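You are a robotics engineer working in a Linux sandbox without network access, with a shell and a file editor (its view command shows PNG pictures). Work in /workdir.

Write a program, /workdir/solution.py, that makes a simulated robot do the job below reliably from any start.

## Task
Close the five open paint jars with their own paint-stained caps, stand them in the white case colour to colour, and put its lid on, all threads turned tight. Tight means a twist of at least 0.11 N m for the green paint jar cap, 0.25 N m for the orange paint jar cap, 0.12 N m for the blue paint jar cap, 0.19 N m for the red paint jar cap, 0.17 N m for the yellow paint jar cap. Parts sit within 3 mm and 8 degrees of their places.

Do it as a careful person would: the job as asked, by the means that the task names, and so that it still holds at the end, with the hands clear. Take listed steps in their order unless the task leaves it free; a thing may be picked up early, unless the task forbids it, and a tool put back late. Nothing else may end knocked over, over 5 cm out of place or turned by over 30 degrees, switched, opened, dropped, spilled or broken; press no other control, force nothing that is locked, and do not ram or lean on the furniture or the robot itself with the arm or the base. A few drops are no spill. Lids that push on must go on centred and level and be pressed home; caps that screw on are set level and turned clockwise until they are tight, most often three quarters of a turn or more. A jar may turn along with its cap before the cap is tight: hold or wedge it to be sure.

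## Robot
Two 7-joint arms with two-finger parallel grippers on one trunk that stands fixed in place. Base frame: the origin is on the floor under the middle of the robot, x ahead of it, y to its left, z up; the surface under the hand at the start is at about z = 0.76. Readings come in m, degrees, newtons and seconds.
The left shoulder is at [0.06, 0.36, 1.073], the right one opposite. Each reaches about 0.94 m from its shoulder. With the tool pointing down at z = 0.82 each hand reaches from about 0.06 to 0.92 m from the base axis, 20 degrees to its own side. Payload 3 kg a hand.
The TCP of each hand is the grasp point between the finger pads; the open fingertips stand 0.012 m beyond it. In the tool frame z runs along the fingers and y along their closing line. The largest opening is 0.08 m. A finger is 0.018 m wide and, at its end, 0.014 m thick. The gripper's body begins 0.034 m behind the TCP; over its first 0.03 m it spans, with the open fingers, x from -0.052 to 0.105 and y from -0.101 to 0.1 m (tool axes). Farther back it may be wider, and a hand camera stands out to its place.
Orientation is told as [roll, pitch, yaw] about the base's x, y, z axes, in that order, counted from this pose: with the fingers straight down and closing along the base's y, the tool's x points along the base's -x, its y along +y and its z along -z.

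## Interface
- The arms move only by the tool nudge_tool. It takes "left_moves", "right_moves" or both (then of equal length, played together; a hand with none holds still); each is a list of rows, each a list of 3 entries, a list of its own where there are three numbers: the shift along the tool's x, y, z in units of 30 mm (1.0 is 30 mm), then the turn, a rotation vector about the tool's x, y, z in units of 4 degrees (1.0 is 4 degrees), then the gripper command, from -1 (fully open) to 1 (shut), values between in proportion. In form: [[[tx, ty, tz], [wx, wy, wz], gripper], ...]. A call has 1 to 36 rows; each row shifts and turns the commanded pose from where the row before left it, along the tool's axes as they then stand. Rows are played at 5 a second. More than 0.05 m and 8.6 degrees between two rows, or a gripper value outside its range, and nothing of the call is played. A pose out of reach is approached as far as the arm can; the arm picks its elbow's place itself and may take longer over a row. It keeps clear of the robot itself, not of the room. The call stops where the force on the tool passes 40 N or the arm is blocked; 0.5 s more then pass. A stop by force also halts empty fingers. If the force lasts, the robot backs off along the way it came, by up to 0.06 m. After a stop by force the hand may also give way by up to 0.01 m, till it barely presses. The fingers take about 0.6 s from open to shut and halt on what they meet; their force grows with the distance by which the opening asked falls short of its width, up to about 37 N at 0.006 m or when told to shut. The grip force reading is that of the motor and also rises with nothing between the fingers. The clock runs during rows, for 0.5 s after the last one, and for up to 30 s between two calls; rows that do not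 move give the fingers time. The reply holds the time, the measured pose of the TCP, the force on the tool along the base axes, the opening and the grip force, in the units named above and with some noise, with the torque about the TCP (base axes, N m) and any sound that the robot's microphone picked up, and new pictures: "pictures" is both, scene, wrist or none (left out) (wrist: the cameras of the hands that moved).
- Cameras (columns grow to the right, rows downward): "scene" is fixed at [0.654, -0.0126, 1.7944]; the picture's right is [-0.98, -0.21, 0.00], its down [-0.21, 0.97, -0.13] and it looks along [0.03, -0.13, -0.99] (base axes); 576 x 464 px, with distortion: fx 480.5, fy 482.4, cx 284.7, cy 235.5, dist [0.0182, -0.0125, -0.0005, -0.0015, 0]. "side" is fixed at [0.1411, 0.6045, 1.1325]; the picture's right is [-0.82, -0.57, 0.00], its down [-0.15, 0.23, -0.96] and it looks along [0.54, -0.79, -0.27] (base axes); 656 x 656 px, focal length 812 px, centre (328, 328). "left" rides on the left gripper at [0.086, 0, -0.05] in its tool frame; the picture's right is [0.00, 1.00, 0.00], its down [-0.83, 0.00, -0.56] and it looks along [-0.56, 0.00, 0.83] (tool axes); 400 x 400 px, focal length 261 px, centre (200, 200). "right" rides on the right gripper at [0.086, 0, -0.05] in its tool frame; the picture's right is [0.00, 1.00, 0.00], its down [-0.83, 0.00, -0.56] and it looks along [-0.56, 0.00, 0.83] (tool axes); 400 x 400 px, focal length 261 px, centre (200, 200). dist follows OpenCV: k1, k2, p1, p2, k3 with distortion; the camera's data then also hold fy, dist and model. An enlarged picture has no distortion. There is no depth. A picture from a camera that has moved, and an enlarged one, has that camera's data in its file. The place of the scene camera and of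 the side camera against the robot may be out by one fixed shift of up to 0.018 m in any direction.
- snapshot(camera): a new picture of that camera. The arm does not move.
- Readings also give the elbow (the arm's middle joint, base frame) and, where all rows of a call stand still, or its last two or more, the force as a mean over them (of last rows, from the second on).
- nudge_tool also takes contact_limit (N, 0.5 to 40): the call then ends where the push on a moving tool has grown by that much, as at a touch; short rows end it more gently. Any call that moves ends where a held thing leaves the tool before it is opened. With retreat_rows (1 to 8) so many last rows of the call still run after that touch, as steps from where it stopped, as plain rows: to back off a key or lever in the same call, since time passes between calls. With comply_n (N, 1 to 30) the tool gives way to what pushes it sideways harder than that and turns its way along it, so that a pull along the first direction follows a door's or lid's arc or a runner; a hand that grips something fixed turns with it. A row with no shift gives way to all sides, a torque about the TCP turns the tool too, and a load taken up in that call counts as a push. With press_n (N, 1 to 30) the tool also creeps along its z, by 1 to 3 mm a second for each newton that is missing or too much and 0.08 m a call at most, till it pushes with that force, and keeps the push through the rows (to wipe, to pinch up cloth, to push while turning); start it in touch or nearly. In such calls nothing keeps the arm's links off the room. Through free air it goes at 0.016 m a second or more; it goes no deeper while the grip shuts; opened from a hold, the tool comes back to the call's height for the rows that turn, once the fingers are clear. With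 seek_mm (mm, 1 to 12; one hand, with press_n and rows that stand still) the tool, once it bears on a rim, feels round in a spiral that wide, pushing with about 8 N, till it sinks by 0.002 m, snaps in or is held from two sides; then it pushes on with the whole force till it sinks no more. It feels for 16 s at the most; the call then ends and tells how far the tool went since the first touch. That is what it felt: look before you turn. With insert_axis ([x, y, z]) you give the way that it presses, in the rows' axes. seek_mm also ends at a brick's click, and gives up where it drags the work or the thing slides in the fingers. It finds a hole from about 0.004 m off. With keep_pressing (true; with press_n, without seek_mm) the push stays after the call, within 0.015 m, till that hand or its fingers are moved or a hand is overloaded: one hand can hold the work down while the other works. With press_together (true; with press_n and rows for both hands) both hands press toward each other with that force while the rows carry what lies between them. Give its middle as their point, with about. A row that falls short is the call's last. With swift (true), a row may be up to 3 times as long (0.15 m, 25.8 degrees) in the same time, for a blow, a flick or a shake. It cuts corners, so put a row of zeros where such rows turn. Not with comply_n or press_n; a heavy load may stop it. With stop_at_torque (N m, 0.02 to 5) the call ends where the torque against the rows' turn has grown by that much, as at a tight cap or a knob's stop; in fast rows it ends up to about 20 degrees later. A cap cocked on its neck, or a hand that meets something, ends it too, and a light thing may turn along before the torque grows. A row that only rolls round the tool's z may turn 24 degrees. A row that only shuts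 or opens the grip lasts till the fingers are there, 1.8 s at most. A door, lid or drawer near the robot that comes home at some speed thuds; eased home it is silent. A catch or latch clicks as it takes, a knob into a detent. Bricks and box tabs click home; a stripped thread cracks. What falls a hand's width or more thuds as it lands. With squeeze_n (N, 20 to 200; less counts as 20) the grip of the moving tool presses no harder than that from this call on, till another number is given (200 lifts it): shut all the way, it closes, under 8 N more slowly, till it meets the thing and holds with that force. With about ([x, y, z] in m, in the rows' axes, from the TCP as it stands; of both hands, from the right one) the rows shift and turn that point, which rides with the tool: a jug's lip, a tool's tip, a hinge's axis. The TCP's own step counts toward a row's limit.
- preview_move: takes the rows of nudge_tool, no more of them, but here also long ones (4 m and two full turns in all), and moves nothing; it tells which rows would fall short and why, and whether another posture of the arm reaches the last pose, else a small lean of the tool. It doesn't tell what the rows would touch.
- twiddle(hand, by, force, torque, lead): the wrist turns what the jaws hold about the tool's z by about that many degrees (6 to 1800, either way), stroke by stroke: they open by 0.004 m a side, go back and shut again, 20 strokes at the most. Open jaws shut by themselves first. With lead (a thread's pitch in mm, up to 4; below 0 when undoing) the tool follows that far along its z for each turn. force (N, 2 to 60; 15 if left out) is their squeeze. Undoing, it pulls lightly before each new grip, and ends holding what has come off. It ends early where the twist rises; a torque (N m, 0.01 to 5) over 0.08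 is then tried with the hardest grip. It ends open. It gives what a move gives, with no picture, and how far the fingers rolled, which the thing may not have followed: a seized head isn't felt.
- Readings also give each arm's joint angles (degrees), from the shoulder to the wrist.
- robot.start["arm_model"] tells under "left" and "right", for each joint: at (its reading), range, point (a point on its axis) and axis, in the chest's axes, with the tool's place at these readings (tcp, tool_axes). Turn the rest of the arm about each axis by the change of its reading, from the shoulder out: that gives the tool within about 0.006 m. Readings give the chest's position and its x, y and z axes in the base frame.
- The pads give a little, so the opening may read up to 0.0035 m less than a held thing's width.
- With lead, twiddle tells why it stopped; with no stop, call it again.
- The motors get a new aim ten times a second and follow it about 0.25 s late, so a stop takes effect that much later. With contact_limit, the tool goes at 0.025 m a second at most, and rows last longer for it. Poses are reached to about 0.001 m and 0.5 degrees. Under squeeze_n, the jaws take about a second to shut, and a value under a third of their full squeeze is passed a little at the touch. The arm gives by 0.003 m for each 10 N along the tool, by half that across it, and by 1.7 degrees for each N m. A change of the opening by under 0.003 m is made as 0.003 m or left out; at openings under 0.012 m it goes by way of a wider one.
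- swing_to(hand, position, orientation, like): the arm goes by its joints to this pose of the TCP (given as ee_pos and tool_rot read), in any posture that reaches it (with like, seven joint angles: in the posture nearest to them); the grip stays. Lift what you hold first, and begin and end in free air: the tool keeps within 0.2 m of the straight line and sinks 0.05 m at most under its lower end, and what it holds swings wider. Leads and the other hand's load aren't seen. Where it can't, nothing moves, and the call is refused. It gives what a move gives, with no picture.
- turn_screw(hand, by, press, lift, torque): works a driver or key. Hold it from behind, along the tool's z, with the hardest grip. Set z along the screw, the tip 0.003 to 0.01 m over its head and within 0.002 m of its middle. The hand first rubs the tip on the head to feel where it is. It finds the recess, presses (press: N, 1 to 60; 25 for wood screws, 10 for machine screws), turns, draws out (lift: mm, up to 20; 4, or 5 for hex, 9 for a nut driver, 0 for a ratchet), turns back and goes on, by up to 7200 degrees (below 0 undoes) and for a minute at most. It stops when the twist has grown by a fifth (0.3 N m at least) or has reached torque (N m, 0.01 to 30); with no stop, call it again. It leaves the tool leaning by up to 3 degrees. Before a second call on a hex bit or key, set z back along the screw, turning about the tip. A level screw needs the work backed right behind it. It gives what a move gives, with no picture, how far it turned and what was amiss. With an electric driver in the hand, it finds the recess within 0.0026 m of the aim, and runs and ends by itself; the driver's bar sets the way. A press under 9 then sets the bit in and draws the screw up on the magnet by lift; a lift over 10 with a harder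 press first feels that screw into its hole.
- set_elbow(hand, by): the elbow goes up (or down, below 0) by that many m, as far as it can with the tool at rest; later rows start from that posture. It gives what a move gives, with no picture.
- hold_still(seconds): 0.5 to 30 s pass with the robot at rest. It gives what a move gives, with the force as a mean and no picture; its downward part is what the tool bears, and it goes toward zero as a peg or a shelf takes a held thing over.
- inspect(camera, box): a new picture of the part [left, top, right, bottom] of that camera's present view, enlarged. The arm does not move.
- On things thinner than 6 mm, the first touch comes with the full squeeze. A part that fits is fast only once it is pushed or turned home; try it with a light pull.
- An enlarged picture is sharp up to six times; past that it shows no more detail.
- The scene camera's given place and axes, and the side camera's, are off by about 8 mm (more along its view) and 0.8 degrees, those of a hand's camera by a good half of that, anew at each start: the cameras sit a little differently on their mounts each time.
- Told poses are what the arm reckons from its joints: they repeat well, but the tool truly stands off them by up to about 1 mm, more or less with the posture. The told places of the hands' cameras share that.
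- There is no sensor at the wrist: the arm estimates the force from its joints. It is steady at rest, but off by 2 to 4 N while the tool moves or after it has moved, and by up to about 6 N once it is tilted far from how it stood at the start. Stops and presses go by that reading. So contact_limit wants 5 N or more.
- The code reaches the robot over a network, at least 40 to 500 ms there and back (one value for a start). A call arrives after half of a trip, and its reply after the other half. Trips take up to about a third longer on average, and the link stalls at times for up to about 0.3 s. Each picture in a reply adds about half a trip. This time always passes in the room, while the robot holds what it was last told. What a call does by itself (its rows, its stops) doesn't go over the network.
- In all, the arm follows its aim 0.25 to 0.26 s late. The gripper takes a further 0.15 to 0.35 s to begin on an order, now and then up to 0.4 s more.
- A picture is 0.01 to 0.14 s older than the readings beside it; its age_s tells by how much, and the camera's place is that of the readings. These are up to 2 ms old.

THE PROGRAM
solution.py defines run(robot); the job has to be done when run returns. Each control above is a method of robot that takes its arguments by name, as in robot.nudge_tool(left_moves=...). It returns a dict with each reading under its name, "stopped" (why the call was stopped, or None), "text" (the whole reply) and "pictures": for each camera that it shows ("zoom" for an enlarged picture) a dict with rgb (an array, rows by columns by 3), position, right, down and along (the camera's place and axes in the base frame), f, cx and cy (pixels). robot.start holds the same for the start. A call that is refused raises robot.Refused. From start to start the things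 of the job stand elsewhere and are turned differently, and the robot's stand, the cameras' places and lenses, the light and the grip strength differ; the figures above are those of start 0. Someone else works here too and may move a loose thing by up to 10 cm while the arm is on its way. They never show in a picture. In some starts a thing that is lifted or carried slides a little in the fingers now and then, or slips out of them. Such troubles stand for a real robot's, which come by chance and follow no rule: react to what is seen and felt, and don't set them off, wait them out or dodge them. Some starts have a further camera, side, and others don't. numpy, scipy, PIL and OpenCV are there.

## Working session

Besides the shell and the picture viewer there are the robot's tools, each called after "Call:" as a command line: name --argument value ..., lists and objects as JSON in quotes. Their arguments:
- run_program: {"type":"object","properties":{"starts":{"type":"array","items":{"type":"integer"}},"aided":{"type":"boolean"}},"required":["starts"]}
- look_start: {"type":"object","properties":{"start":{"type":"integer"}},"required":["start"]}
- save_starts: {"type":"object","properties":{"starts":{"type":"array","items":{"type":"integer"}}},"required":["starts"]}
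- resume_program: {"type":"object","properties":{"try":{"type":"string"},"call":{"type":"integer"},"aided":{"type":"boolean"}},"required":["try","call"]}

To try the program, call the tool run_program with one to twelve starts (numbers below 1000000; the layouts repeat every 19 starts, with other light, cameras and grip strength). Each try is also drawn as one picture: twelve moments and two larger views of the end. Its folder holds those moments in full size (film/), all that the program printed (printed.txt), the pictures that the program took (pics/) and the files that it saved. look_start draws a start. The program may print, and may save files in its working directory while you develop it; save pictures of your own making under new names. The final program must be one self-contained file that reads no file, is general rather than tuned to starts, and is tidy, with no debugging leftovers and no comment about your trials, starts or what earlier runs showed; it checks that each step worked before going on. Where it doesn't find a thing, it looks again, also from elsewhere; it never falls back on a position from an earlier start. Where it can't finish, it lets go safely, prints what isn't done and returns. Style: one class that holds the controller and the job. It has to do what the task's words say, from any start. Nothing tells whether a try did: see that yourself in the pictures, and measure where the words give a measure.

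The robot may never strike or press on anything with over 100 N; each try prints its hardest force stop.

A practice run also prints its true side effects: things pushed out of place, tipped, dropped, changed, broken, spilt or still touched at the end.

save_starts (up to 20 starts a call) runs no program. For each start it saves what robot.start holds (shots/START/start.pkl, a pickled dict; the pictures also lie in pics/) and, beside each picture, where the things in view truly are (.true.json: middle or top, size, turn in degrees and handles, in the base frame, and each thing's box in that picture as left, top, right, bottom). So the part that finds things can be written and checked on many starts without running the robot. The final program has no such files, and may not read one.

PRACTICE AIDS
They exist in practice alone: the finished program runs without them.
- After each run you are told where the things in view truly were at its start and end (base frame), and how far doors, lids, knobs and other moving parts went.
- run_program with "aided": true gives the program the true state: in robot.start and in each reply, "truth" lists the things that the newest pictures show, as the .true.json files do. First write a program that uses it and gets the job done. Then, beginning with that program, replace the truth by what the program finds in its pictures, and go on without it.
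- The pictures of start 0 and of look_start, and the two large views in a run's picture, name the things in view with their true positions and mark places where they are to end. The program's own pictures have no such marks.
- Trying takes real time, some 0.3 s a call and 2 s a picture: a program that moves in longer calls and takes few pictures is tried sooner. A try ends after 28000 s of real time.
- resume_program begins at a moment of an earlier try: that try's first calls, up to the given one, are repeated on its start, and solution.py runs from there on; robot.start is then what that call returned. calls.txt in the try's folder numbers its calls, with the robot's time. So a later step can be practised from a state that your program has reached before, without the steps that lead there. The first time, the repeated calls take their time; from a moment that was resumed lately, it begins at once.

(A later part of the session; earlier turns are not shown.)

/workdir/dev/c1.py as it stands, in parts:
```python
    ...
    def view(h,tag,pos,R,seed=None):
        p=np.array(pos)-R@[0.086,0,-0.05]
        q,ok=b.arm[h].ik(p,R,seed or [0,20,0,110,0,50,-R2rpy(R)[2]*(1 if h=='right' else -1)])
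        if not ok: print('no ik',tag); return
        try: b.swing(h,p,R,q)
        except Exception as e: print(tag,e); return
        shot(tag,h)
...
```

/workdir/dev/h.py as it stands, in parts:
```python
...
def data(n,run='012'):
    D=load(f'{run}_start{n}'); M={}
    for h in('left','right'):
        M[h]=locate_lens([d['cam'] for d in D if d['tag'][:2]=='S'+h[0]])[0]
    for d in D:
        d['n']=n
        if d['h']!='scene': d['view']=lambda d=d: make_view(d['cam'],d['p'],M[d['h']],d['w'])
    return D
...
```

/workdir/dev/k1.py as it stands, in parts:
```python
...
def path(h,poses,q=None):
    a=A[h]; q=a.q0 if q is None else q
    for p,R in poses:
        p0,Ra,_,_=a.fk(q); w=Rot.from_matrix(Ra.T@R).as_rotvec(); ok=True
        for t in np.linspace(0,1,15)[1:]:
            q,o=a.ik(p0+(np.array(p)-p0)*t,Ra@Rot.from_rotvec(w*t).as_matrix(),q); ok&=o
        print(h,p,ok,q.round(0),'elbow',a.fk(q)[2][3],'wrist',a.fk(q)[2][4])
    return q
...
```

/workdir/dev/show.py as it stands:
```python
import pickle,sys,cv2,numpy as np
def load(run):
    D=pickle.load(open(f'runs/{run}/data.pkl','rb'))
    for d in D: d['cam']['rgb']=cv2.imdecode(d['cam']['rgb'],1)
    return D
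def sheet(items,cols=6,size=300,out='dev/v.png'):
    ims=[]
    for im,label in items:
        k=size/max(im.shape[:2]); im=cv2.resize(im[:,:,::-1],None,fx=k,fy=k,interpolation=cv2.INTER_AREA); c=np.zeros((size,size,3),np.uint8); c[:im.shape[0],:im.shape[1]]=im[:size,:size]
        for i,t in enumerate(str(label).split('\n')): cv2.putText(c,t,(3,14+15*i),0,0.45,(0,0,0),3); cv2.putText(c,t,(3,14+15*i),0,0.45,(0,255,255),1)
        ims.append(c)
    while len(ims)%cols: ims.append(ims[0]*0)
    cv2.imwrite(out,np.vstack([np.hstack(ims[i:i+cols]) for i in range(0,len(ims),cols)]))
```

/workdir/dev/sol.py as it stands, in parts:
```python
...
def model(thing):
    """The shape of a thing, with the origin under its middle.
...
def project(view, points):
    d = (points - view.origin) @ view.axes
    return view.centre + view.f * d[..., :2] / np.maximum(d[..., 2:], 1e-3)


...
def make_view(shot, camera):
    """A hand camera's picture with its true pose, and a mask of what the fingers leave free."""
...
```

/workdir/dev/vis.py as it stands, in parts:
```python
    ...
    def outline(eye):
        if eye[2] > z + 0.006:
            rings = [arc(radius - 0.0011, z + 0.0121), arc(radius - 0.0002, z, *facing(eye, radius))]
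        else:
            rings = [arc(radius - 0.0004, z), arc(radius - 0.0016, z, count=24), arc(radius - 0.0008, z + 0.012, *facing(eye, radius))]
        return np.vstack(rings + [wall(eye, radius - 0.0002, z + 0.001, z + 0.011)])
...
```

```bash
        for hand, spot, yaw in places:
            self.park("left" if hand == "right" else "right")
            self.jaws(hand, 0.08)
            views = [make_view(shot, self.camera[hand]) for shot in self.sweep(hand, spot, yaw)]
            found = [seen for view in (views[:1] if any(model(thing).core) else views[1:]) for kind in kinds
                     for seen in self.matches(view, altered(thing, kind=kind)) if self.is_new(seen, thing)]
            if found:
                vars(thing).update(vars(max(found, key=lambda seen: seen.support)))
                self.park(hand)
                return
        raise RuntimeError(f"the {thing.colour or 'paint'} {thing.kind} is not to be seen")

    def measure(self, hand, thing):
        """Measure a round thing from close by; it has to be near its known place."""
        view = self.look(hand, thing.p + model(thing).height / 2 * UP, 0.042)
        found = [seen for seen in self.matches(view, thing, 4) if distance(seen.p, thing.p) < 0.018]
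        if not found:
            raise RuntimeError(f"the {thing.colour} {thing.kind} is not where it was")
        thing.p = found[0].p

    def hover(self, hand, thing, offset, yaw, tilt=0, height=CRUISE):
        """Bring the tool to an offset from a round thing, and measure the thing from there."""
        for _ in range(3):
            aimed = thing.p
            self.travel(hand, aimed + offset, yaw, tilt, height)
            self.measure(hand, thing)
            if distance(aimed, thing.p) < 0.006:
                return
        raise RuntimeError(f"the {thing.colour} {thing.kind} does not stay in its place")

    def measure_aloft(self, hand, thing, top, R, spread, frame):
        """Place of the top and axes of a cap or closed jar in the air, starting from a guess."""
        shape = model(thing)
        view = self.look(hand, top - R[:, 2] * shape.height / 2, 0.03 + shape.height / 3)
        lift = np.r_[0, 0, shape.height - CAP_HEIGHT / 2, 0, 0, 0]
        p, R, support = fit([view], lambda eye: shape.outline(eye + lift[:3]) - lift, top - R[:, 2] * CAP_HEIGHT / 2, R, spread, frame=frame)
        if support < 0.5:
            raise RuntimeError(f"the {thing.colour} {thing.kind} is not in the fingers as it should be")
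        return p + R[:, 2] * CAP_HEIGHT / 2, R

    def check_load(self, hand, thing):
        """The foot of the held cap or closed jar, as an offset from the tool; it has to hang straight."""
        p, R = self.pose(hand)
        if not self.holds(hand):
            raise RuntimeError(f"the {thing.colour} {thing.kind} has left the fingers")
        top, axes = self.measure_aloft(hand, thing, p - 0.001 * UP, np.eye(3), [0.003, 0.001, 0.003, 1.5, 7, 0], R)
        if axes[2, 2] < np.cos(np.radians(4.5)) or distance(top, p) > 0.004:
            raise RuntimeError(f"the {thing.colour} {thing.kind} has slid in the fingers")
        return top - model(thing).height * UP - p

    def measure_box(self, hand, thing, yaw):
        """Measure the case or its lid across and along its length; the hand ends above it with that yaw."""
        self.aim(hand, thing.p + 0.02 * UP, 0.22, [(yaw + 90, 15), (yaw - 90, 15), (yaw + 90, 0), (yaw - 90, 0)])
        across = self.look(hand)
        found = [seen for seen in sightings(across, thing, 3) if distance(seen.p, thing.p) < 0.02]
        if not found:
            raise RuntimeError(f"the {thing.kind} is not where it was")
        yaw += wrap(heading(found[0].R) - yaw, 180)
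        R = turn("z", heading(thing.R) + wrap(yaw - heading(thing.R), 180))
        halves = [self.look(hand, found[0].p + side * 0.06 * R[:, 0] + 0.03 * UP, 0.065) for side in (-1, 1)]
        outline = model(thing).outline
        p, R, _ = fit(halves, outline, found[0].p, R, [0.002, 0.002, 0, 0, 0, 1], 0.0005)
        self.travel(hand, at(p, TABLE + 0.14), yaw)
        thing.p, thing.R, support = fit([self.look(hand)], outline, p, R, [0, 0.002, 0, 0, 0, 0.7], 0.0006, R)
        if support < 0.3:
            raise RuntimeError(f"the {thing.kind} is not where it was")
        return yaw + wrap(heading(thing.R) - yaw, 180)

    # ------------------------------------------------------------ planning

    def free_spot(self, wish, points, *but):
        """The place near the wished one where these points round it have the most room on the table."""
        grid = table_grid([0.45, -0.05], 0.4, 0.005)
        room = bare_table(self.overviews, grid)
        for thing in self.known(*but):
            room = np.minimum(room, gap(grid, thing))
        room = np.min([np.roll(room, (-round(y / 0.005), -round(x / 0.005)), (0, 1)) for x, y in points], 0)
        offset = np.abs(grid[..., :2] - wish)
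        score = np.minimum(room, 0.06) - 0.1 * np.linalg.norm(offset, axis=2) - (offset > [0.07, 0.1]).any(2)
        return grid[np.unravel_index(score.argmax(), score.shape)]

    def station(self, *but):
        """Where the hands meet: between the shoulders, with room for the left hand's camera beside it."""
        return self.free_spot([0.4, -0.03], [(0, 0), (0, 0.06), (0, 0.11)], *but)

    def study(self):
        """Look at the loose caps from several sides, and map what stands round them."""
        views = list(self.overviews)
        groups = []
        for cap in self.caps.values():
            group = next((group for group in groups if distance(group[0], cap.p) < 0.11), None)
            if group is None:
                groups.append([cap.p])
            else:
                group.append(cap.p)
        self.jaws("right", 0.08)
        self.obstacles = []
        for middle in (np.mean(group, 0) for group in groups):
            for attitudes in ([(-70, 5), (-50, 5), (-35, 0)], [(0, 10), (0, 0)], [(90, 5), (110, 15), (130, 20)], [(180, 10), (180, 20), (180, 35)]):
                if self.aim("right", middle, 0.26, attitudes):
                    views.append(self.look("right"))
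            self.obstacles.append((middle, obstacle_field(views, middle, self.known())))

    @staticmethod
    def cap_grip(tilt, yaw):
        """Where the tool stands from the foot of a cap to take it with the fingertips just off the table."""
        angle = np.radians(tilt)
        forward = down(yaw)[:, 0]
        return (0.0025 + 0.012 * np.cos(angle) + 0.009 * np.sin(angle)) * UP + 0.004 * np.sin(angle) * forward

    def cap_grips(self, cap, others):
        """Ways to take a cap: yaw, tilt, the room to fixed things and the room to each of the other caps."""
        field = min(self.obstacles, key=lambda entry: distance(entry[0], cap.p))[1]
        hand_points = np.vstack([finger_points(2 * CAP_RADIUS[cap.colour] + 0.006), body_points()])
        body = hand_points[:, 2] < -0.033
        grips = []
        for yaw, tilt in itertools.product(range(-90, 221, 10), range(0, 41 if cap.kind == "cap, mouth up" else 1, 5)):
            p = cap.p + self.cap_grip(tilt, yaw)
            if self.posture("right", p, yaw, tilt) is not None:
                points = p + hand_points @ down(yaw, tilt).T
                room = min(field(points).min(), points[body, 2].min() - TABLE - 0.008, 0.012 - 2e-5 * abs(tilt - 15) - 2e-6 * abs(yaw - 90),
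                           *[2 * gap(points, thing).min() for thing in self.known(*self.caps.values())])
                grips.append((yaw, tilt, room, {other.colour: 2 * gap(points, other).min() for other in others}))
        return grips

    def plan_cap(self, colours):
        """The cap to take next, with the yaw and tilt for it, so that the tightest grip of all has the most room."""
        caps = [self.caps[colour] for colour in colours]
        if not self.obstacles or any(min(distance(middle, cap.p) for middle, _ in self.obstacles) > 0.075 for cap in caps):
            self.study()
        grips = {cap.colour: self.cap_grips(cap, [other for other in self.caps.values() if other is not cap]) for cap in caps}
        plans = []
        for order in itertools.permutations(colour for colour in colours if grips[colour]):
            best = [max((min([room] + [rooms[other] for other in rooms if other not in order[:i]]), yaw, tilt)
                        for yaw, tilt, room, rooms in grips[colour]) for i, colour in enumerate(order)]
            if best:
                plans.append((sorted(room for room, _, _ in best), order[0], *best[0][1:]))
        if not plans:
            raise RuntimeError("the caps that are left are out of reach")
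        return max(plans)[1:]

    def plan_jar(self, jar, height, wish=90):
        """The hand and the yaw with which a jar is best taken at that height."""
        fingers, p = finger_points(0.044), jar.p + height * UP
        for hand in ("right", "left"):
            options = [(min(0.012, *[gap(p + fingers @ down(yaw).T, other).min() for other in self.known(jar)])
                        - 1e-5 * abs(yaw + SIDE[hand] * wish), yaw)
                       for yaw in range(-180, 181, 10) if self.posture(hand, p, yaw) is not None]
            if options:
                return hand, max(options)[1]
        raise RuntimeError(f"the {jar.colour} jar is out of reach")

    # ------------------------------------------------------------ steps of the job

    def take(self, hand, thing, offset, yaw, tilt=0, opening=0.014, squeeze=HARD):
        """Take a round thing from above, with the tool at an offset from its foot."""
        size = 2 * model(thing).radius
        self.jaws(hand, size + opening)
        self.hover(hand, thing, offset + 0.04 * UP, yaw, tilt)
        p = thing.p + offset
        self.move(hand, p + 0.025 * UP, down(yaw, tilt))
        if self.feel(hand, p, down(yaw, tilt)) > 0.003:
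            raise RuntimeError(f"the fingers met something beside the {thing.colour} {thing.kind}")
        self.put_back[hand] = (p, yaw, tilt)
        self.clasp(hand, size, squeeze)

    def set_down(self, hand, p, yaw, tilt=0):
        """Carry a load low over the other parts to a free place, stand it there and let go."""
        self.travel(hand, p + 0.02 * UP, yaw, tilt, p[2] + 0.06 if p[0] < 0.7 else CRUISE)
        self.lower(hand, p, down(yaw, tilt))
        held = self.holds(hand)
        self.release(hand, 0.04)
        if not held:
            raise RuntimeError(f"the {hand} hand has lost its part")

    def make_room(self, jar):
        """Stand a jar elsewhere if the right hand can't reach it or has no room to turn round it."""
        p = jar.p + 0.044 * UP
        circle = p + arc(CAP_RADIUS[jar.colour] + 0.014, -0.012)[:, :3]
        if (self.posture("right", p + 0.06 * UP, self.bearing("right", p) + 180) is not None
                and all(gap(circle, other).min() > 0 for other in self.known(jar))):
            return
        height = 0.022 if jar.kind == "open jar" else 0.04
        hand, yaw = self.plan_jar(jar, height)
        self.park("left" if hand == "right" else "right")
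        spot = self.free_spot([0.42, -0.22], [(0, 0)])
        self.take(hand, jar, height * UP, yaw)
        jar.p = spot
        self.put_back[hand] = (spot + height * UP, -90 * SIDE[hand], 0)
        self.set_down(hand, *self.put_back[hand])
        self.park(hand)

    def turn_over(self, cap, yaw, tilt):
        """Pass a cap that lies mouth up from the right hand to the left, which lays it mouth down."""
        size, station = 2 * CAP_RADIUS[cap.colour], self.station(cap)
        offset = self.cap_grip(tilt, yaw)
        self.take("right", cap, offset, yaw, tilt, 0.007, GENTLE)
        top = -offset @ down(yaw, tilt)
        self.travel("right", station + [0.05, -0.12, 0.17], 90, min(tilt, 20))
        cap.p = station
        self.put_back["right"] = (station + self.cap_grip(tilt, 90), 90, tilt)

        meeting = station + [0, 0.006, 0.155]
        offering, taking = turn("x", 90) @ down(90, tilt), turn("x", -90) @ TOOL_DOWN
        self.swing("right", meeting - offering @ top + 0.03 * UP, offering, [20, 5, 10, 158, 112, 60, -160])
        self.move("right", meeting - offering @ top, offering)
        self.jaws("left", size + 0.014)
        self.swing("left", meeting + [0, 0.075, 0.05], taking, [8, 17, 25, 152, 121, 78, -83])
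        self.move("left", meeting + [0, 0.034, 0], taking)
        if not self.holds("right"):
            raise RuntimeError(f"the {cap.colour} cap has left the fingers")
        axes = turn("x", -90)
        top, seen = self.measure_aloft("left", altered(cap, kind="cap"), meeting, axes, [0.002, 0.003, 0.004, 6, 0, 1.5], np.eye(3))
        taking = seen @ axes.T @ taking
        self.move("left", top + 0.02 * seen[:, 2], taking)
        if self.feel("left", top + 0.002 * seen[:, 2], taking) > 0.003:
            raise RuntimeError(f"the left hand met something beside the {cap.colour} cap")
        self.clasp("left", size, GENTLE)
        self.jaws("right", size + 0.014)
        self.put_back["left"] = (station + (CAP_HEIGHT + 0.002) * UP, 0, 0)
        self.move("right", self.pose("right")[0] + [0, -0.07, 0])
        self.park("right")
        self.swing_upright("left", station + 0.14 * UP, 0)
        self.set_down("left", *self.put_back["left"])
        cap.kind = "cap"
        self.park("left")

    def screw_on(self, jar, cap, yaw):
        """Set the cap on its jar, or take it where it sits there, and turn it most of the way home."""
        start = self.bearing("right", jar.p) + 180
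        if cap is None:
            self.take("right", jar, (CLOSED_HEIGHT + 0.002) * UP, start)
        else:
            self.take("right", cap, self.cap_grip(0, 0) - 0.001 * UP, yaw)
            self.hover("right", jar, 0.085 * UP, start, height=TABLE + 0.085)
            p = jar.p + (CLOSED_HEIGHT - CAP_HEIGHT + THREAD_PITCH) * UP - self.check_load("right", cap)
            self.move("right", p + 0.02 * UP, down(start))
            if not self.lower("right", p, down(start)):
                raise RuntimeError(f"the {jar.colour} cap did not go onto its jar")
            jar.kind = "closed jar"
            del self.caps[jar.colour]
        self.nudge("right", [([0, 0, 0], [0, 0, 12])] * 23, press_n=15)
        p, (yaw, _) = self.pose("right")[0], self.angles("right")
        jar.p = at(p, TABLE)
        self.put_back["right"] = (p, yaw, 0)

    def tighten(self, jar):
        """Hold the jar in the left hand and turn its cap until the twist, felt as the give of the left wrist, stays high."""
        home, size, station = self.put_back["right"][0], 2 * CAP_RADIUS[jar.colour], self.station()
        self.put_back["right"] = (home, 70, 0)
        self.travel("right", station + 0.155 * UP, 140, height=TABLE + 0.11)
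        waist = self.pose("right")[0] + self.check_load("right", jar) + 0.012 * UP
        holding = turn("xy", [-90, -90]) @ TOOL_DOWN
        self.jaws("left", 0.05)
        self.swing("left", waist + [0, 0.12, 0.07], holding, [9, 24, 24, 150, 120, 78, -178])
        self.move("left", waist + [0, 0.03, 0], holding)
        if self.feel("left", waist + [0, 0.001, 0], holding) > 0.003:
            raise RuntimeError(f"the left hand met something beside the {jar.colour} jar")
        self.clasp("left", 0.03, HARD)
        rest = self.pose("left")[1]

        twists = []
        for step in range(20):
            if self.angles("right")[0] < 45:
                self.jaws("right", size + 0.008)
                self.nudge("right", [([0, 0, 0], [0, 0, -20])] * 5)
                self.clasp("right", size, HARD)
            self.nudge("right", [([0, 0, THREAD_PITCH / 72], [0, 0, 5])] * 5)
            twists.append(-(rest @ turn_between(rest, self.pose("left")[1]))[2] / WRIST_GIVE)
            if step >= 4 and sum(twist > max(0.3, 1.3 * TWIST[jar.colour]) for twist in twists[-3:]) >= 2:
                self.tight.add(jar.colour)
                break

        self.jaws("left", 0.05)
        self.move("left", waist + [0, 0.08, 0], holding)
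        self.move("left", waist + [0, 0.16, 0.07], holding)
        self.park("left")
        self.set_down("right", *self.put_back["right"])
        if jar.colour not in self.tight:
            raise RuntimeError(f"the {jar.colour} cap did not come tight")

    def close_jar(self, colour, yaw, tilt):
        jar, cap = self.jars[colour], self.caps.get(colour)
        self.make_room(jar)
        if cap is not None and cap.kind == "cap, mouth up":
            self.turn_over(cap, yaw, tilt)
            yaw = 150
        self.screw_on(jar, cap, yaw)
        self.tighten(jar)

    def read_wells(self):
        """Measure the case, and tell by the rings of its empty wells which colour goes where."""
        case = self.case
        self.jaws("right", 0.08)
        yaw = heading(case.R) % 180
        self.aim("right", case.p + 0.018 * UP, 0.22, [(yaw - 90, 20), (yaw + 90, 20), (yaw, 20)])
        view = self.look("right", case.p + 0.018 * UP, 0.115)
        case.p, case.R, support = fit([view], model(case).outline, case.p, case.R, [0.005, 0.005, 0, 0, 0, 2], 0.0006)
        wells = [make_thing("well", p=case.p + x * case.R[:, 0], x=x, support=support) for x in WELLS if x not in case.filled]
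        wells = sort_by_colour([altered(well, paint=paint_seen(view, well)) for well in wells])
        if support < 0.4 or len(wells) + len(case.filled) < len(WELLS):
            raise RuntimeError("the case is not where it was")
        self.wells = {colour: well.x for colour, well in wells.items()}

    def stow(self, jar):
        case = self.case
        if not self.wells:
            self.read_wells()
        if self.plan_jar(jar, 0.04)[0] != "right":
            self.make_room(jar)
        self.take("right", jar, 0.04 * UP, self.plan_jar(jar, 0.04)[1])
        x, yaw = self.wells[jar.colour], heading(case.R) % 180
        well = make_thing("well", jar.colour, case.p + x * case.R[:, 0])
        for _ in range(2):
            self.hover("right", well, 0.105 * UP, yaw, height=TABLE + 0.105)
            p = well.p + WELL_FLOOR * UP - self.check_load("right", jar)
            self.move("right", p + 0.03 * UP, down(yaw))
            if self.lower("right", p, down(yaw), 0.004):
                break
        else:
            raise RuntimeError(f"the {jar.colour} jar did not go into its well")
        self.release("right", 0.05)
        view = self.look("right", well.p + 0.03 * UP, 0.045)
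        shape = model(jar)
        p, _, support = fit([view], shape.outline, well.p + WELL_FLOOR * UP, np.eye(3), [0.002, 0.002, 0, 0, 0, 0])
        jar.p = well.p
        if support < 0.3 or distance(p, well.p) > 0.004:
            raise RuntimeError(f"the {jar.colour} jar does not stand in its well")
        case.p = well.p - x * case.R[:, 0]
        case.filled[x] = jar.colour
        del self.jars[jar.colour]

    def put_lid_on(self):
        case, lid = self.case, self.lid
        grip = 0.037 * UP
        hand = "left" if all(self.posture("left", thing.p + 0.1 * UP, -90) is not None for thing in (case, lid)) else "right"
        self.park("left" if hand == "right" else "right")
        self.jaws(hand, 0.08)
        middle = -90 * SIDE[hand]
        case_yaw = self.measure_box(hand, case, middle + wrap(heading(case.R) - middle, 180))
        middle = (middle + case_yaw) / 2
        yaw = self.measure_box(hand, lid, middle + wrap(heading(lid.R) - middle, 180))
        self.move(hand, lid.p + grip + 0.03 * UP, down(yaw))
        if self.feel(hand, lid.p + grip, down(yaw)) > 0.003:
            raise RuntimeError("the fingers met something beside the lid")
        self.put_back[hand] = (lid.p + grip, yaw, 0)
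        self.clasp(hand, 0.054, GENTLE)
        p = case.p + grip + LID_SEAT * UP
        self.travel(hand, p + 0.055 * UP, case_yaw, height=p[2] + 0.055)
        if not (self.holds(hand) and self.lower(hand, p, down(case_yaw))):
            raise RuntimeError("the lid did not go onto the case")
        self.nudge(hand, [([0, 0, 0], [0, 0, 0])] * 10, press_n=14)
        self.release(hand, 0.08)
        lid.p, lid.R = case.p, case.R
        self.check_lid(hand, case_yaw)

    def check_lid(self, hand, yaw):
        """Make sure that the lid sits level on the case, and over its middle."""
        case = self.case
        self.jaws(hand, 0.08)
        self.aim(hand, case.p + 0.02 * UP, 0.22, [(yaw + 90, 15), (yaw - 90, 15), (yaw + 90, 0), (yaw - 90, 0)])
        seat = case.p + LID_SEAT * UP
        halves = [self.look(hand, seat + side * 0.06 * case.R[:, 0] + 0.03 * UP, 0.065) for side in (-1, 1)]
        p, R, support = fit(halves, model(self.lid).outline, seat, case.R, [0.003, 0.003, 0.003, 0, 2, 1.5], 0.0005, case.R)
        if support < 0.3 or distance(p, seat) > 0.006 or p[2] > seat[2] + 0.005 or abs(R[2, 0]) > 0.04:
            raise RuntimeError("the lid does not sit on the case")
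        self.lid_on = True

    # ------------------------------------------------------------ the whole job

    def clear_hands(self):
        """Stand what the hands hold on the table, and draw both arms back."""
        if all(map(self.holds, SIDE)):
            self.jaws("left", 0.05)
        for hand in sorted(SIDE, key=self.holds):
            p, R = self.pose(hand)
            level = R[2, 2] > -0.6
            if self.holds(hand):
                place, yaw, tilt = self.put_back[hand]
                if level:
                    self.swing_upright(hand, at(p, CRUISE + 0.02), -45 * SIDE[hand])
                self.set_down(hand, place, yaw, tilt)
            elif level:
                self.jaws(hand, 0.05)
                self.move(hand, p + [0, 0.08 * SIDE[hand], 0])
                self.move(hand, p + [0, 0.14 * SIDE[hand], 0.07])
            self.park(hand)

    def attempt(self, step, *refind):
        """Do a step; after a mishap, clear the hands and find these things anew. Tells whether it worked."""
        try:
            step()
            return True
        except (RuntimeError, self.robot.Refused) as mishap:
            print(f"{self.now['time']:.0f} s: {mishap}")
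        for mend in [self.clear_hands] * 2 + [lambda thing=thing: self.refind(thing) for thing in refind]:
            try:
                mend()
            except (RuntimeError, self.robot.Refused) as mishap:
                print(f"{self.now['time']:.0f} s: {mishap}")
        return False

    def refind(self, thing):
        colour = thing.colour
        if thing is self.jars.get(colour):
            self.search(thing, ["closed jar"] if colour in self.tight else ["open jar", "closed jar"])
            if thing.kind == "closed jar":
                self.caps.pop(colour, None)
            else:
                cap = self.caps.setdefault(colour, make_thing("cap", colour, thing.p))
                self.search(cap, ["cap, mouth up", "cap"])
        elif thing is self.case:
            R = thing.R
            self.search(thing, ["case"])
            thing.R = turn("z", heading(R) + wrap(heading(thing.R) - heading(R), 180))
        elif thing is self.lid:
            self.search(thing, ["lid"])

    def close_jars(self):
        tries = {colour: 0 for colour in self.jars if colour in self.caps}
        while True:
            colours = [colour for colour in tries if colour not in self.tight and tries[colour] < 4]
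            if not colours:
                return
            started = [colour for colour in colours if colour not in self.caps]
            colour, yaw, tilt = (started[0], 0, 0) if started else self.plan_cap(colours)
            tries[colour] += 1
            self.attempt(lambda: self.close_jar(colour, yaw, tilt), self.jars[colour])

    def stow_jars(self):
        if self.case is None or not any(self.attempt(self.read_wells, self.case) for _ in range(3)):
            return
        toward_camera = np.sign(down(heading(self.case.R) % 180)[:, 0] @ self.case.R[:, 0])
        for colour in sorted(self.tight, key=lambda colour: toward_camera * self.wells[colour]):
            jar = self.jars[colour]
            any(self.attempt(lambda: self.stow(jar), self.case, jar) for _ in range(4))

    def run(self):
        self.attempt(self.survey)
        self.attempt(self.close_jars)
        self.attempt(self.stow_jars)
        stowed = list(self.case.filled.values()) if self.case else []
        if len(stowed) == len(HUE) and self.lid is not None:
            any(self.attempt(self.put_lid_on, self.case, self.lid) for _ in range(4))
        self.attempt(self.clear_hands)
        undone = ([f"the {colour} jar is not closed tight" for colour in HUE if colour not in self.tight]
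                  + [f"the {colour} jar is not in the case" for colour in HUE if colour not in stowed]
                  + ["the lid is not on"] * (not self.lid_on))
        print("Not done: " + "; ".join(undone) + "." if undone else "Done: the jars are closed tight, in the case and under the lid.")


def run(robot):
    PaintJob(robot).run()
E
cat > dev/dbg.py <<'E'


# ---- debug tail
import pickle, time, traceback, sys, inspect as _insp
_log = open('log.txt', 'w'); _shots = []; _T = {}; _job = [None]
np.set_printoptions(precision=4, suppress=True, linewidth=200)
def L(*a): print('%6.1f' % _job[0].now['time'], *a, file=_log, flush=True)
def _where(n=4): return '<'.join(f.function for f in _insp.stack(0)[2:] if f.function not in ('w', '<lambda>', '<genexpr>', '<listcomp>', 'attempt', 'run', '<module>', 'look', 'nudge', 'follow', 'arrive'))[:70]
class _Spy:
    def __init__(s, r): s.r = r; s.start = r.start; s.Refused = r.Refused; s.n = 0
    def __getattr__(s, name):
        def w(**kw):
            s.n += 1
            try: o = getattr(s.r, name)(**kw)
            except s.Refused as e: L('REFUSED', name, _where(), e); raise
            for x in o.get('truth') or []: _T[x['name']] = x
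            if o.get('stopped') and 'changed by as much' not in o['stopped']: L('STOP', s.n, _where(), o['stopped'])
            for k in o:
                if 'sound' in k: L('SOUND', s.n, _where(), o[k]); print('SOUND', o.get('time'), o[k])
            return o
        return w
_fit = fit
def fit(views, outline, p, R, spread, grain=0.0004, frame=np.eye(3)):
    r = _fit(views, outline, p, R, spread, grain, frame)
    w = _insp.stack(0)[1].function
    if w != 'sightings': L('  fit', w, 'moved', ((r[0] - p) @ frame * 1000).round(1), 'turn', (Rotation.from_matrix(r[1] @ R.T).as_rotvec(degrees=True) @ frame).round(1), 'sup %.2f' % r[2])
    return r
def _name(t): return f"{t.colour or ''} {t.kind} {t.p[:2].round(4)}"
class Dbg(PaintJob):
    def shoot(s, hand, point=None, half=None):
        shot = super().shoot(hand, point, half); c = dict(shot[0]); c['rgb'] = cv2.imencode('.png', c['rgb'])[1]
        _shots.append(dict(tag=_where(), h=hand, cam=c, p=shot[1], w=shot[2], t=s.now['time'], n=s.robot.n, T={k: v for k, v in _T.items() if 'paint' in k})); return shot
    def survey(s):
        t = time.process_time(); super().survey(); L('survey cpu %.0f' % (time.process_time() - t))
        for x in s.known(): L('  found', _name(x), round(heading(x.R)), '%.2f' % x.support, x.paint and np.round(x.paint, 2))
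    def measure(s, hand, thing):
        p = thing.p; super().measure(hand, thing); L('  measure', _name(thing), ((thing.p - p) * 1000).round(1))
    def matches(s, view, thing, count=8):
        r = super().matches(view, thing, count)
        if r: L('  match', [(x.kind, x.p[:2].round(3).tolist(), round(x.support, 2), x.paint and round(mismatch(x.paint, x.colour), 2)) for x in r[:3]])
        return r
    def feel(s, hand, p, R=None):
        r = super().feel(hand, p, R); L('  feel', _where()[:22], hand, 'short %.1f' % (r * 1000), s.pose(hand)[0], bool(s.now['stopped'])); return r
    def clasp(s, hand, size, squeeze):
        try: super().clasp(hand, size, squeeze)
        finally: L('  clasp', hand, size, s.width(hand), s.now[hand + '_grip_force'])
    def nudge(s, hand, rows, **o):
        r = super().nudge(hand, rows, **o)
        if _insp.stack(0)[1].function == 'tighten': R = s.pose('left')[1]; L('  twist yawR %.0f left %.2f' % (s.angles('right')[0], np.degrees(np.arctan2(R[1, 1], R[0, 1]))), s.now['right_wrist_force'])
        return r
    def plan_cap(s, colours):
        t = time.process_time(); r = super().plan_cap(colours); L('plan', r, 'cpu %.0f' % (time.process_time() - t)); return r
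    def attempt(s, step, *refind):
        def w():
            try: step()
            except Exception as e: L('MISHAP', s.robot.n, e, [f.name for f in traceback.extract_tb(e.__traceback__)][1:]); raise
        return super().attempt(w, *refind)
for _n in ('turn_over', 'screw_on', 'tighten', 'stow', 'put_lid_on', 'search', 'clear_hands', 'study', 'read_wells'):
    def _mk(n):
        def w(s, *a, **k):
            L(n.upper(), 'call', s.robot.n, *[_name(x) if isinstance(x, SimpleNamespace) else x for x in a]); return getattr(PaintJob, n)(s, *a, **k)
        return w
    setattr(Dbg, _n, _mk(_n))
def run(robot):
    j = _job[0] = Dbg(_Spy(robot))
    try: j.run()
    finally: pickle.dump(dict(shots=_shots, camera={h: vars(c) for h, c in j.camera.items()}), open('data.pkl', 'wb'))
E
cat > dev/mk.sh <<'E'
cd /workdir; cat dev/top.py dev/job.py > dev/sol.py; if [ "$1" = final ]; then cp dev/sol.py solution.py; else cat dev/sol.py dev/dbg.py $1 > solution.py; fi; python -m py_compile solution.py && wc -l solution.py
E
sh dev/mk.sh; python - <<'E'
import sys,pickle; sys.path.insert(0,'/workdir/dev')
from sol import *
print(turn("xy", [-90, -90]) @ TOOL_DOWN, np.c_[[0,0,-1],[1,0,0],[0,-1,0]])
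S=pickle.load(open('/workdir/shots/0/start.pkl','rb')); print(S.keys(), S['pictures'].keys())
j=PaintJob(SimpleNamespace(start=S)); print(j.angles('left'),j.angles('right'), j.posture('left',np.array([0.5,0.1,0.9]),-90), j.posture('right',np.array([0.5,-0.1,0.9]),90))
print(turn("x", 90) @ down(90, 0), down(90,20), down(90)[:,0])
E
```

```text
1230 solution.py
[[-2.22044605e-16  1.00000000e+00  2.22044605e-16]
 [ 0.00000000e+00  2.22044605e-16 -1.00000000e+00]
 [-1.00000000e+00 -2.22044605e-16  0.00000000e+00]] [[ 0  1  0]
 [ 0  0 -1]
 [-1  0  0]]
dict_keys(['stopped', 'text', 'time', 'left_ee_pos', 'left_tool_rot', 'left_wrist_force', 'left_wrist_torque', 'left_gripper_width', 'left_grip_force', 'left_joint angles', 'left_elbow', 'right_ee_pos', 'right_tool_rot', 'right_wrist_force', 'right_wrist_torque', 'right_gripper_width', 'right_grip_force', 'right_joint angles', 'right_elbow', 'chest position', 'chest axes', 'pictures', 'arm_model']) dict_keys(['scene', 'right', 'left', 'side'])
(np.float64(-0.09999999999999254), np.float64(0.0)) (np.float64(-3.1086244689504383e-15), np.float64(0.0)) [ 3.05689652e+01  9.32605339e+00  2.41943981e-03  1.35106686e+02
  8.66041558e-03  3.55601009e+01 -5.94380961e+01] [ 3.05949130e+01  9.32620564e+00  5.43514197e-03  1.35098858e+02
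  4.39017444e-03  3.55778245e+01 -5.93988659e+01]
[[-2.22044605e-16 -1.00000000e+00  0.00000000e+00]
 [-2.22044605e-16  4.93038066e-32  1.00000000e+00]
 [-1.00000000e+00  2.22044605e-16 -2.22044605e-16]] [[-1.66533454e-16 -1.00000000e+00 -8.32667268e-17]
 [-9.39692621e-01  1.66533454e-16 -3.42020143e-01]
 [ 3.42020143e-01  2.77555756e-17 -9.39692621e-01]] [-2.22044605e-16 -1.00000000e+00  0.00000000e+00]
```

```bash
cd /workdir && sed -i 's/ \* UP + 0.004 \* np.sin(angle) \* forward/ * UP - 0.004 * np.sin(angle) * forward/' dev/job.py && sh dev/mk.sh && wc -l dev/top.py dev/job.py
```

```text
1230 solution.py
  432 dev/top.py
  731 dev/job.py
 1163 total
```

Call:
run_program --starts '[4,3,9]' --aided true

```text
start 4: the program ran to its end; ended at 283 s after 199 calls; force stops 0; side effects: none; picture: runs/014_start4/film.png
truly, at the start (base frame, m): paint case middle [0.553, -0.157, 0.769], turned 85.0 degrees; red paint jar middle [0.665, -0.086, 0.779], turned -90.0 degrees; orange paint jar middle [0.665, -0.222, 0.779], turned -90.0 degrees; yellow paint jar middle [0.665, -0.018, 0.779], turned -90.0 degrees; green paint jar middle [0.665, 0.05, 0.779], turned -90.0 degrees; blue paint jar middle [0.665, -0.154, 0.779], turned -90.0 degrees; paint case lid middle [0.57, 0.113, 0.782], turned -112.0 degrees; red paint jar cap middle [0.858, -0.352, 0.766], turned -90.0 degrees; orange paint jar cap middle [0.884, -0.302, 0.766], turned -90.0 degrees; yellow paint jar cap middle [0.858, -0.285, 0.766], turned -90.0 degrees; green paint jar cap middle [0.888, -0.333, 0.766], turned -90.0 degrees; blue paint jar cap middle [0.915, -0.314, 0.766], turned -90.0 degrees; sponge middle [0.61, 0.29, 0.776]; wooden plaque middle [0.73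, 0.295, 0.766], turned -86.0 degrees; glue gun trigger middle [0.701, -0.382, 0.78], slid to -0.0 (shut 0.0, open 0.014); glue gun middle [0.717, -0.366, 0.782], turned 7.0 degrees
truly, at the end (base frame, m): 
truly, parts that move: glue gun trigger slides from 0 (shut) to 14 (open) mm: -0 at the start, -0 to -0 on the way, -0 at the end; glue gun stand turns from 0 (shut) to 80 (open) degrees: 0 at the start, 0 to 0 on the way, 0 at the end; rear axle turns from 0 (shut) to 360 (open) degrees: 0 at the start, 0 to 0 on the way, 0 at the end; steel box lid turns from 0 (shut) to 105 (open) degrees: -0 at the start, -0 to -0 on the way, -0 at the end
188 s: the fingers met something beside the red cap, mouth up
211 s: the red closed jar is not where it was
237 s: the red closed jar is not where it was
260 s: the red closed jar is not where it was
Not done: the red jar is not closed tight; the orange jar is not closed tight; the yellow jar is not closed tight; the green jar is not closed tight; the blue jar is not closed tight; the red jar is not in the case; the orange jar is not in the case; the yellow jar is not in the case; the green jar is not in the case; the blue jar is not in the case; the lid is not on.

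start 3: the program ran to its end; ended at 536 s after 456 calls; force stops 0; side effects: none; picture: runs/014_start3/film.png
truly, at the start (base frame, m): paint case middle [0.47, -0.033, 0.769], turned -83.0 degrees; red paint jar middle [0.565, 0.014, 0.779], turned -90.0 degrees; orange paint jar middle [0.565, -0.122, 0.779], turned -90.0 degrees; yellow paint jar middle [0.565, 0.082, 0.779], turned -90.0 degrees; green paint jar middle [0.565, 0.15, 0.779], turned -90.0 degrees; blue paint jar middle [0.567, -0.074, 0.779], turned -84.0 degrees; paint case lid middle [0.46, 0.206, 0.782], turned -61.0 degrees; red paint jar cap middle [0.758, -0.252, 0.766], turned -90.0 degrees; orange paint jar cap middle [0.784, -0.202, 0.766], turned -90.0 degrees; yellow paint jar cap middle [0.758, -0.185, 0.766], turned -90.0 degrees; green paint jar cap middle [0.788, -0.233, 0.766], turned -90.0 degrees; blue paint jar cap middle [0.833, -0.206, 0.766], turned -84.0 degrees; glue gun trigger middle [0.601, -0.282, 0.78], slid to -0.0 (shut 0.0, open 0.014); glue gun middle [0.616, -0.266, 0.782], turned 7.0 degrees; glue gun stand middle [0.68, -0.285, 0.79], turned to 0.0 degrees (shut 0.0, open 80.0); clay saucer middle [0.701, -0.306, 0.767], turned -90.0 degrees
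truly, at the end (base frame, m): paint case middle [0.47, -0.033, 0.769], turned -83.0 degrees; red paint jar middle [0.565, 0.014, 0.779], turned -90.0 degrees; orange paint jar middle [0.565, -0.122, 0.779], turned -90.0 degrees; yellow paint jar middle [0.565, 0.082, 0.779], turned -90.0 degrees; green paint jar middle [0.565, 0.15, 0.779], turned -90.0 degrees; blue paint jar middle [0.568, -0.073, 0.779], turned -84.0 degrees; paint case lid middle [0.46, 0.206, 0.782], turned -61.0 degrees; red paint jar cap middle [0.758, -0.252, 0.766], turned -90.0 degrees; orange paint jar cap middle [0.784, -0.202, 0.766], turned -90.0 degrees; yellow paint jar cap middle [0.758, -0.185, 0.766], turned -90.0 degrees; green paint jar cap middle [0.788, -0.233, 0.766], turned -90.0 degrees; blue paint jar cap middle [0.369, -0.015, 0.766], turned -44.0 degrees; sponge middle [0.51, 0.39, 0.776]; rear axle middle [0.558, -0.477, 0.772], turned to 0.0 degrees (shut 0.0, open 360.0); glue gun middle [0.616, -0.266, 0.782], turned 7.0 degrees; glue gun trigger middle [0.601, -0.282, 0.78], slid to -0.0 (shut 0.0, open 0.014)
truly, parts that move: glue gun trigger slides from 0 (shut) to 14 (open) mm: -0 at the start, -0 to -0 on the way, -0 at the end; glue gun stand turns from 0 (shut) to 80 (open) degrees: 0 at the start, 0 to 0 on the way, 0 at the end; steel box lid turns from 0 (shut) to 105 (open) degrees: -0 at the start, -0 to -0 on the way, -0 at the end; rear axle turns from 0 (shut) to 360 (open) degrees: 0 at the start, 0 to 0 on the way, 0 at the end
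solution.py:1224: UserWarning: Gimbal lock detected. Setting third angle to zero since it is not possible to uniquely determine all angles.
  L(n.upper(), 'call', s.robot.n, *[_name(x) if isinstance(x, SimpleNamespace) else x for x in a]); return getattr(PaintJob, n)(s, *a, **k)
192 s: the right arm finds no way to its next posture
305 s: the blue cap did not go onto its jar
364 s: the blue open jar is not to be seen
381 s: the blue cap has slid in the fingers
445 s: the blue open jar is not to be seen
463 s: the blue cap has slid in the fingers
526 s: the blue open jar is not to be seen
Not done: the red jar is not closed tight; the orange jar is not closed tight; the yellow jar is not closed tight; the green jar is not closed tight; the blue jar is not closed tight; the red jar is not in the case; the orange jar is not in the case; the yellow jar is not in the case; the green jar is not in the case; the blue jar is not in the case; the lid is not on.

start 9: the program ran to its end; ended at 512 s after 278 calls; force stops 0; side effects: none; picture: runs/014_start9/film.png
truly, at the start (base frame, m): paint case middle [0.573, -0.211, 0.769], turned -111.0 degrees; red paint jar middle [0.665, -0.136, 0.779], turned -90.0 degrees; orange paint jar middle [0.665, -0.272, 0.779], turned -90.0 degrees; yellow paint jar middle [0.665, -0.068, 0.779], turned -90.0 degrees; green paint jar middle [0.665, 0.0, 0.779], turned -90.0 degrees; blue paint jar middle [0.666, -0.207, 0.779], turned -87.0 degrees; paint case lid middle [0.554, 0.012, 0.782], turned -90.0 degrees; red paint jar cap middle [0.858, -0.402, 0.766], turned -90.0 degrees; orange paint jar cap middle [0.884, -0.352, 0.766], turned -90.0 degrees; yellow paint jar cap middle [0.858, -0.335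, 0.766], turned -90.0 degrees; green paint jar cap middle [0.888, -0.383, 0.766], turned -90.0 degrees; blue paint jar cap middle [0.924, -0.353, 0.766], turned -87.0 degrees; glue gun trigger middle [0.701, -0.432, 0.78], slid to -0.0 (shut 0.0, open 0.014); glue gun middle [0.716, -0.416, 0.782], turned 7.0 degrees; sponge middle [0.61, 0.24, 0.776]; glue gun stand middle [0.78, -0.435, 0.79], turned to 0.0 degrees (shut 0.0, open 80.0)
truly, at the end (base frame, m): 
truly, parts that move: glue gun trigger slides from 0 (shut) to 14 (open) mm: -0 at the start, -0 to -0 on the way, -0 at the end; glue gun stand turns from 0 (shut) to 80 (open) degrees: 0 at the start, 0 to 0 on the way, 0 at the end; steel box lid turns from 0 (shut) to 105 (open) degrees: -0 at the start, -0 to -0 on the way, -0 at the end
242 s: the fingers met something beside the orange cap, mouth up
288 s: the fingers met something beside the green cap, mouth up
solution.py:1224: UserWarning: Gimbal lock detected. Setting third angle to zero since it is not possible to uniquely determine all angles.
  L(n.upper(), 'call', s.robot.n, *[_name(x) if isinstance(x, SimpleNamespace) else x for x in a]); return getattr(PaintJob, n)(s, *a, **k)
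474 s: the caps that are left are out of reach
Not done: the red jar is not closed tight; the orange jar is not closed tight; the yellow jar is not closed tight; the green jar is not closed tight; the red jar is not in the case; the orange jar is not in the case; the yellow jar is not in the case; the green jar is not in the case; the lid is not on.
```

```bash
cd /workdir && for n in 4 3 9; do echo == $n; cut -c1-190 runs/014_start$n/log.txt | grep -E "found|plan|survey|MISHAP|REFUSED|feel|aloft|STOP" | head -26; done
```

```text
== 4
 146.4 survey cpu 69
 146.4   found red open jar [ 0.6631 -0.0842] 0 0.52 [0.64 0.9  0.67]
 146.4   found red cap, mouth up [ 0.8568 -0.3518] 0 0.55 [0.26 0.96 0.86]
 146.4   found green cap, mouth up [ 0.8863 -0.3328] 0 0.53 [103.07   0.93   0.54]
 146.4   found  case [ 0.5503 -0.156 ] 85 0.82 None
 146.4   found  lid [0.5689 0.1105] 68 0.71 None
 178.4 plan ('red', 100, 40) cpu 1
 188.1   feel take<turn_over<close_j right short 10.4 [ 0.8595 -0.3493  0.7879] True
 188.1 MISHAP 141 the fingers met something beside the red cap, mouth up ['<lambda>', 'close_jar', 'w', 'turn_over', 'take']
 211.3 MISHAP 155 the red closed jar is not where it was ['<lambda>', 'close_jar', 'w', 'screw_on', 'take', 'hover', 'measure', 'measure']
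 236.6 MISHAP 172 the red closed jar is not where it was ['<lambda>', 'close_jar', 'w', 'screw_on', 'take', 'hover', 'measure', 'measure']
 260.1 MISHAP 186 the red closed jar is not where it was ['<lambda>', 'close_jar', 'w', 'screw_on', 'take', 'hover', 'measure', 'measure']
== 3
 125.7 survey cpu 66
 125.7   found green open jar [0.561  0.1499] 0 0.53 [119.11   0.48   0.38]
 125.7   found blue open jar [ 0.5704 -0.0729] 0 0.50 [244.25   0.34   0.19]
 125.7   found blue cap, mouth up [ 0.8364 -0.203 ] 0 0.59 [240.06   0.75   0.19]
 125.7   found yellow cap, mouth up [ 0.762 -0.185] 0 0.51 [39.59  1.    1.3 ]
 125.7   found red cap, mouth up [ 0.7623 -0.2534] 0 0.51 [0.71 0.98 0.87]
 125.7   found orange cap, mouth up [ 0.5749 -0.1247] 0 0.50 [5.62 0.67 0.95]
 125.7   found  case [ 0.4727 -0.0325] 97 0.80 None
 125.7   found  lid [0.4563 0.2056] 119 0.67 None
 174.1 plan ('blue', 50, 0) cpu 2
 185.4   feel take<turn_over<close_j right short 1.1 [ 0.8335 -0.2062  0.7753] False
 191.9 REFUSED swing_to swing<turn_over<close_jar<close_jars<_run_code<_run_module_as_main it found no way there; nothing moved
 191.9 REFUSED swing_to swing<turn_over<close_jar<close_jars<_run_code<_run_module_as_main it found no way there; nothing moved
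 191.9 REFUSED swing_to swing<turn_over<close_jar<close_jars<_run_code<_run_module_as_main it found no way there; nothing moved
 191.9 REFUSED swing_to swing<turn_over<close_jar<close_jars<_run_code<_run_module_as_main it found no way there; nothing moved
 191.9 MISHAP 156 the right arm finds no way to its next posture ['<lambda>', 'close_jar', 'w', 'turn_over', 'swing']
 196.3   feel lower<set_down<clear_h right short 7.4 [ 0.3695 -0.0147  0.7749] True
 282.4 plan ('blue', 90, 0) cpu 3
 293.2   feel take<screw_on<close_ja right short 0.6 [ 0.3697 -0.0132  0.7739] False
 299.4   fit measure_aloft moved [-1.7 -0.4  2.2] turn [ 0.8 -1.8  0. ] sup 0.84
 302.4   feel lower<screw_on<close_j right short 11.4 [ 0.5686 -0.0737  0.812 ] True
 304.4   feel lower<screw_on<close_j right short 11.4 [ 0.569  -0.0735  0.812 ] True
 305.1 MISHAP 230 the blue cap did not go onto its jar ['<lambda>', 'close_jar', 'w', 'screw_on']
 311.8   feel lower<set_down<clear_h right short 7.5 [ 0.3689 -0.0131  0.774 ] True
 364.2 plan ('blue', 90, 0) cpu 0
 375.1   feel take<screw_on<close_ja right short 0.6 [ 0.3688 -0.0129  0.7729] False
== 9
 195.1 survey cpu 67
 195.1   found green open jar [0.6659 0.0001] 0 0.60 [107.64   0.58   0.49]
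 195.1   found orange open jar [ 0.6658 -0.2718] 0 0.56 [9.22 0.78 0.81]
 195.1   found blue open jar [ 0.6677 -0.2026] 0 0.53 [250.5    0.18   0.31]
 195.1   found red cap, mouth up [ 0.859  -0.4008] 0 0.59 [0.23 0.96 0.86]
 195.1   found blue cap, mouth up [ 0.9246 -0.3516] 0 0.56 [237.72   0.75   0.2 ]
 195.1   found green cap, mouth up [ 0.8889 -0.3817] 0 0.52 [103.02   0.92   0.5 ]
 195.1   found orange cap, mouth up [ 0.885  -0.3525] 0 0.52 [12.8   0.99  0.77]
 195.1   found yellow cap, mouth up [ 0.8586 -0.3344] 0 0.51 [38.87  1.    1.12]
 195.1   found  case [ 0.5736 -0.2096] 69 0.86 None
 195.1   found  lid [0.5555 0.0113] 90 0.72 None
 229.4 plan ('orange', 150, 35) cpu 1
 242.5   feel take<turn_over<close_j right short 5.9 [ 0.8828 -0.3516  0.7832] True
 242.5 MISHAP 142 the fingers met something beside the orange cap, mouth up ['<lambda>', 'close_jar', 'w', 'turn_over', 'take']
 276.6 plan ('green', 120, 30) cpu 0
 288.1   feel take<turn_over<close_j right short 9.7 [ 0.8878 -0.3815  0.7871] True
 288.1 MISHAP 167 the fingers met something beside the green cap, mouth up ['<lambda>', 'close_jar', 'w', 'turn_over', 'take']
 332.5 plan ('blue', 150, 35) cpu 0
 344.5   feel take<turn_over<close_j right short 0.8 [ 0.9237 -0.3514  0.7781] False
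 363.0   fit measure_aloft moved [ 1.2 -2.6  0.8] turn [ 0.   0.  -1.4] sup 0.78
 366.8   feel turn_over<close_jar<cl left short 1.2 [ 0.4018 -0.0254  0.9166] False
 383.7   feel lower<set_down<turn_ov left short 5.9 [ 0.3998 -0.03    0.7729] True
 401.0   feel take<screw_on<close_ja right short 0.9 [ 0.3961 -0.0289  0.7741] False
 407.2   fit measure_aloft moved [ 1.4  0.1 -0.4] turn [-0.6  0.9  0. ] sup 0.85
 412.4   feel lower<screw_on<close_j right short 7.0 [ 0.6653 -0.2073  0.805 ] True
 426.7   fit measure_aloft moved [ 1.   0.1 -0.1] turn [-0.1  0.9 -0. ] sup 0.83
```

```bash
cd /workdir && cat > dev/g.py <<'E'
import sys,pickle,time,warnings; sys.path.insert(0,'/workdir/dev'); warnings.filterwarnings('ignore')
from sol import *
from show import sheet
np.set_printoptions(precision=2,suppress=True,linewidth=170)
def load(run):
    D=pickle.load(open(f'/workdir/runs/{run}/data.pkl','rb')); C={h:SimpleNamespace(**c) for h,c in D['camera'].items()}
    def mk(d):
        c=dict(d['cam']); c['rgb']=cv2.imdecode(c['rgb'],1); return make_view((c,d['p'],d['w']),C[d['h']])
    for d in D['shots']: d['view']=lambda d=d: mk(d)
    return D['shots']
def draw(view,thing,col=(0,255,0),im=None):
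    im=view.rgb.copy() if im is None else im
    sh=model(thing).outline((view.origin-thing.p)@thing.R); uv=project(view,thing.p+sh[:,:3]@thing.R.T)
    for u in uv: cv2.circle(im,(int(u[0]*8),int(u[1]*8)),5,col,-1,cv2.LINE_AA,3)
    return im
E
python - <<'E'
import sys; sys.path.insert(0,'/workdir/dev')
from g import *
D=load('014_start4'); sheet([(d['view']().rgb,'') for d in D[:30]],5,330)
E
```

```text
(no output)
```

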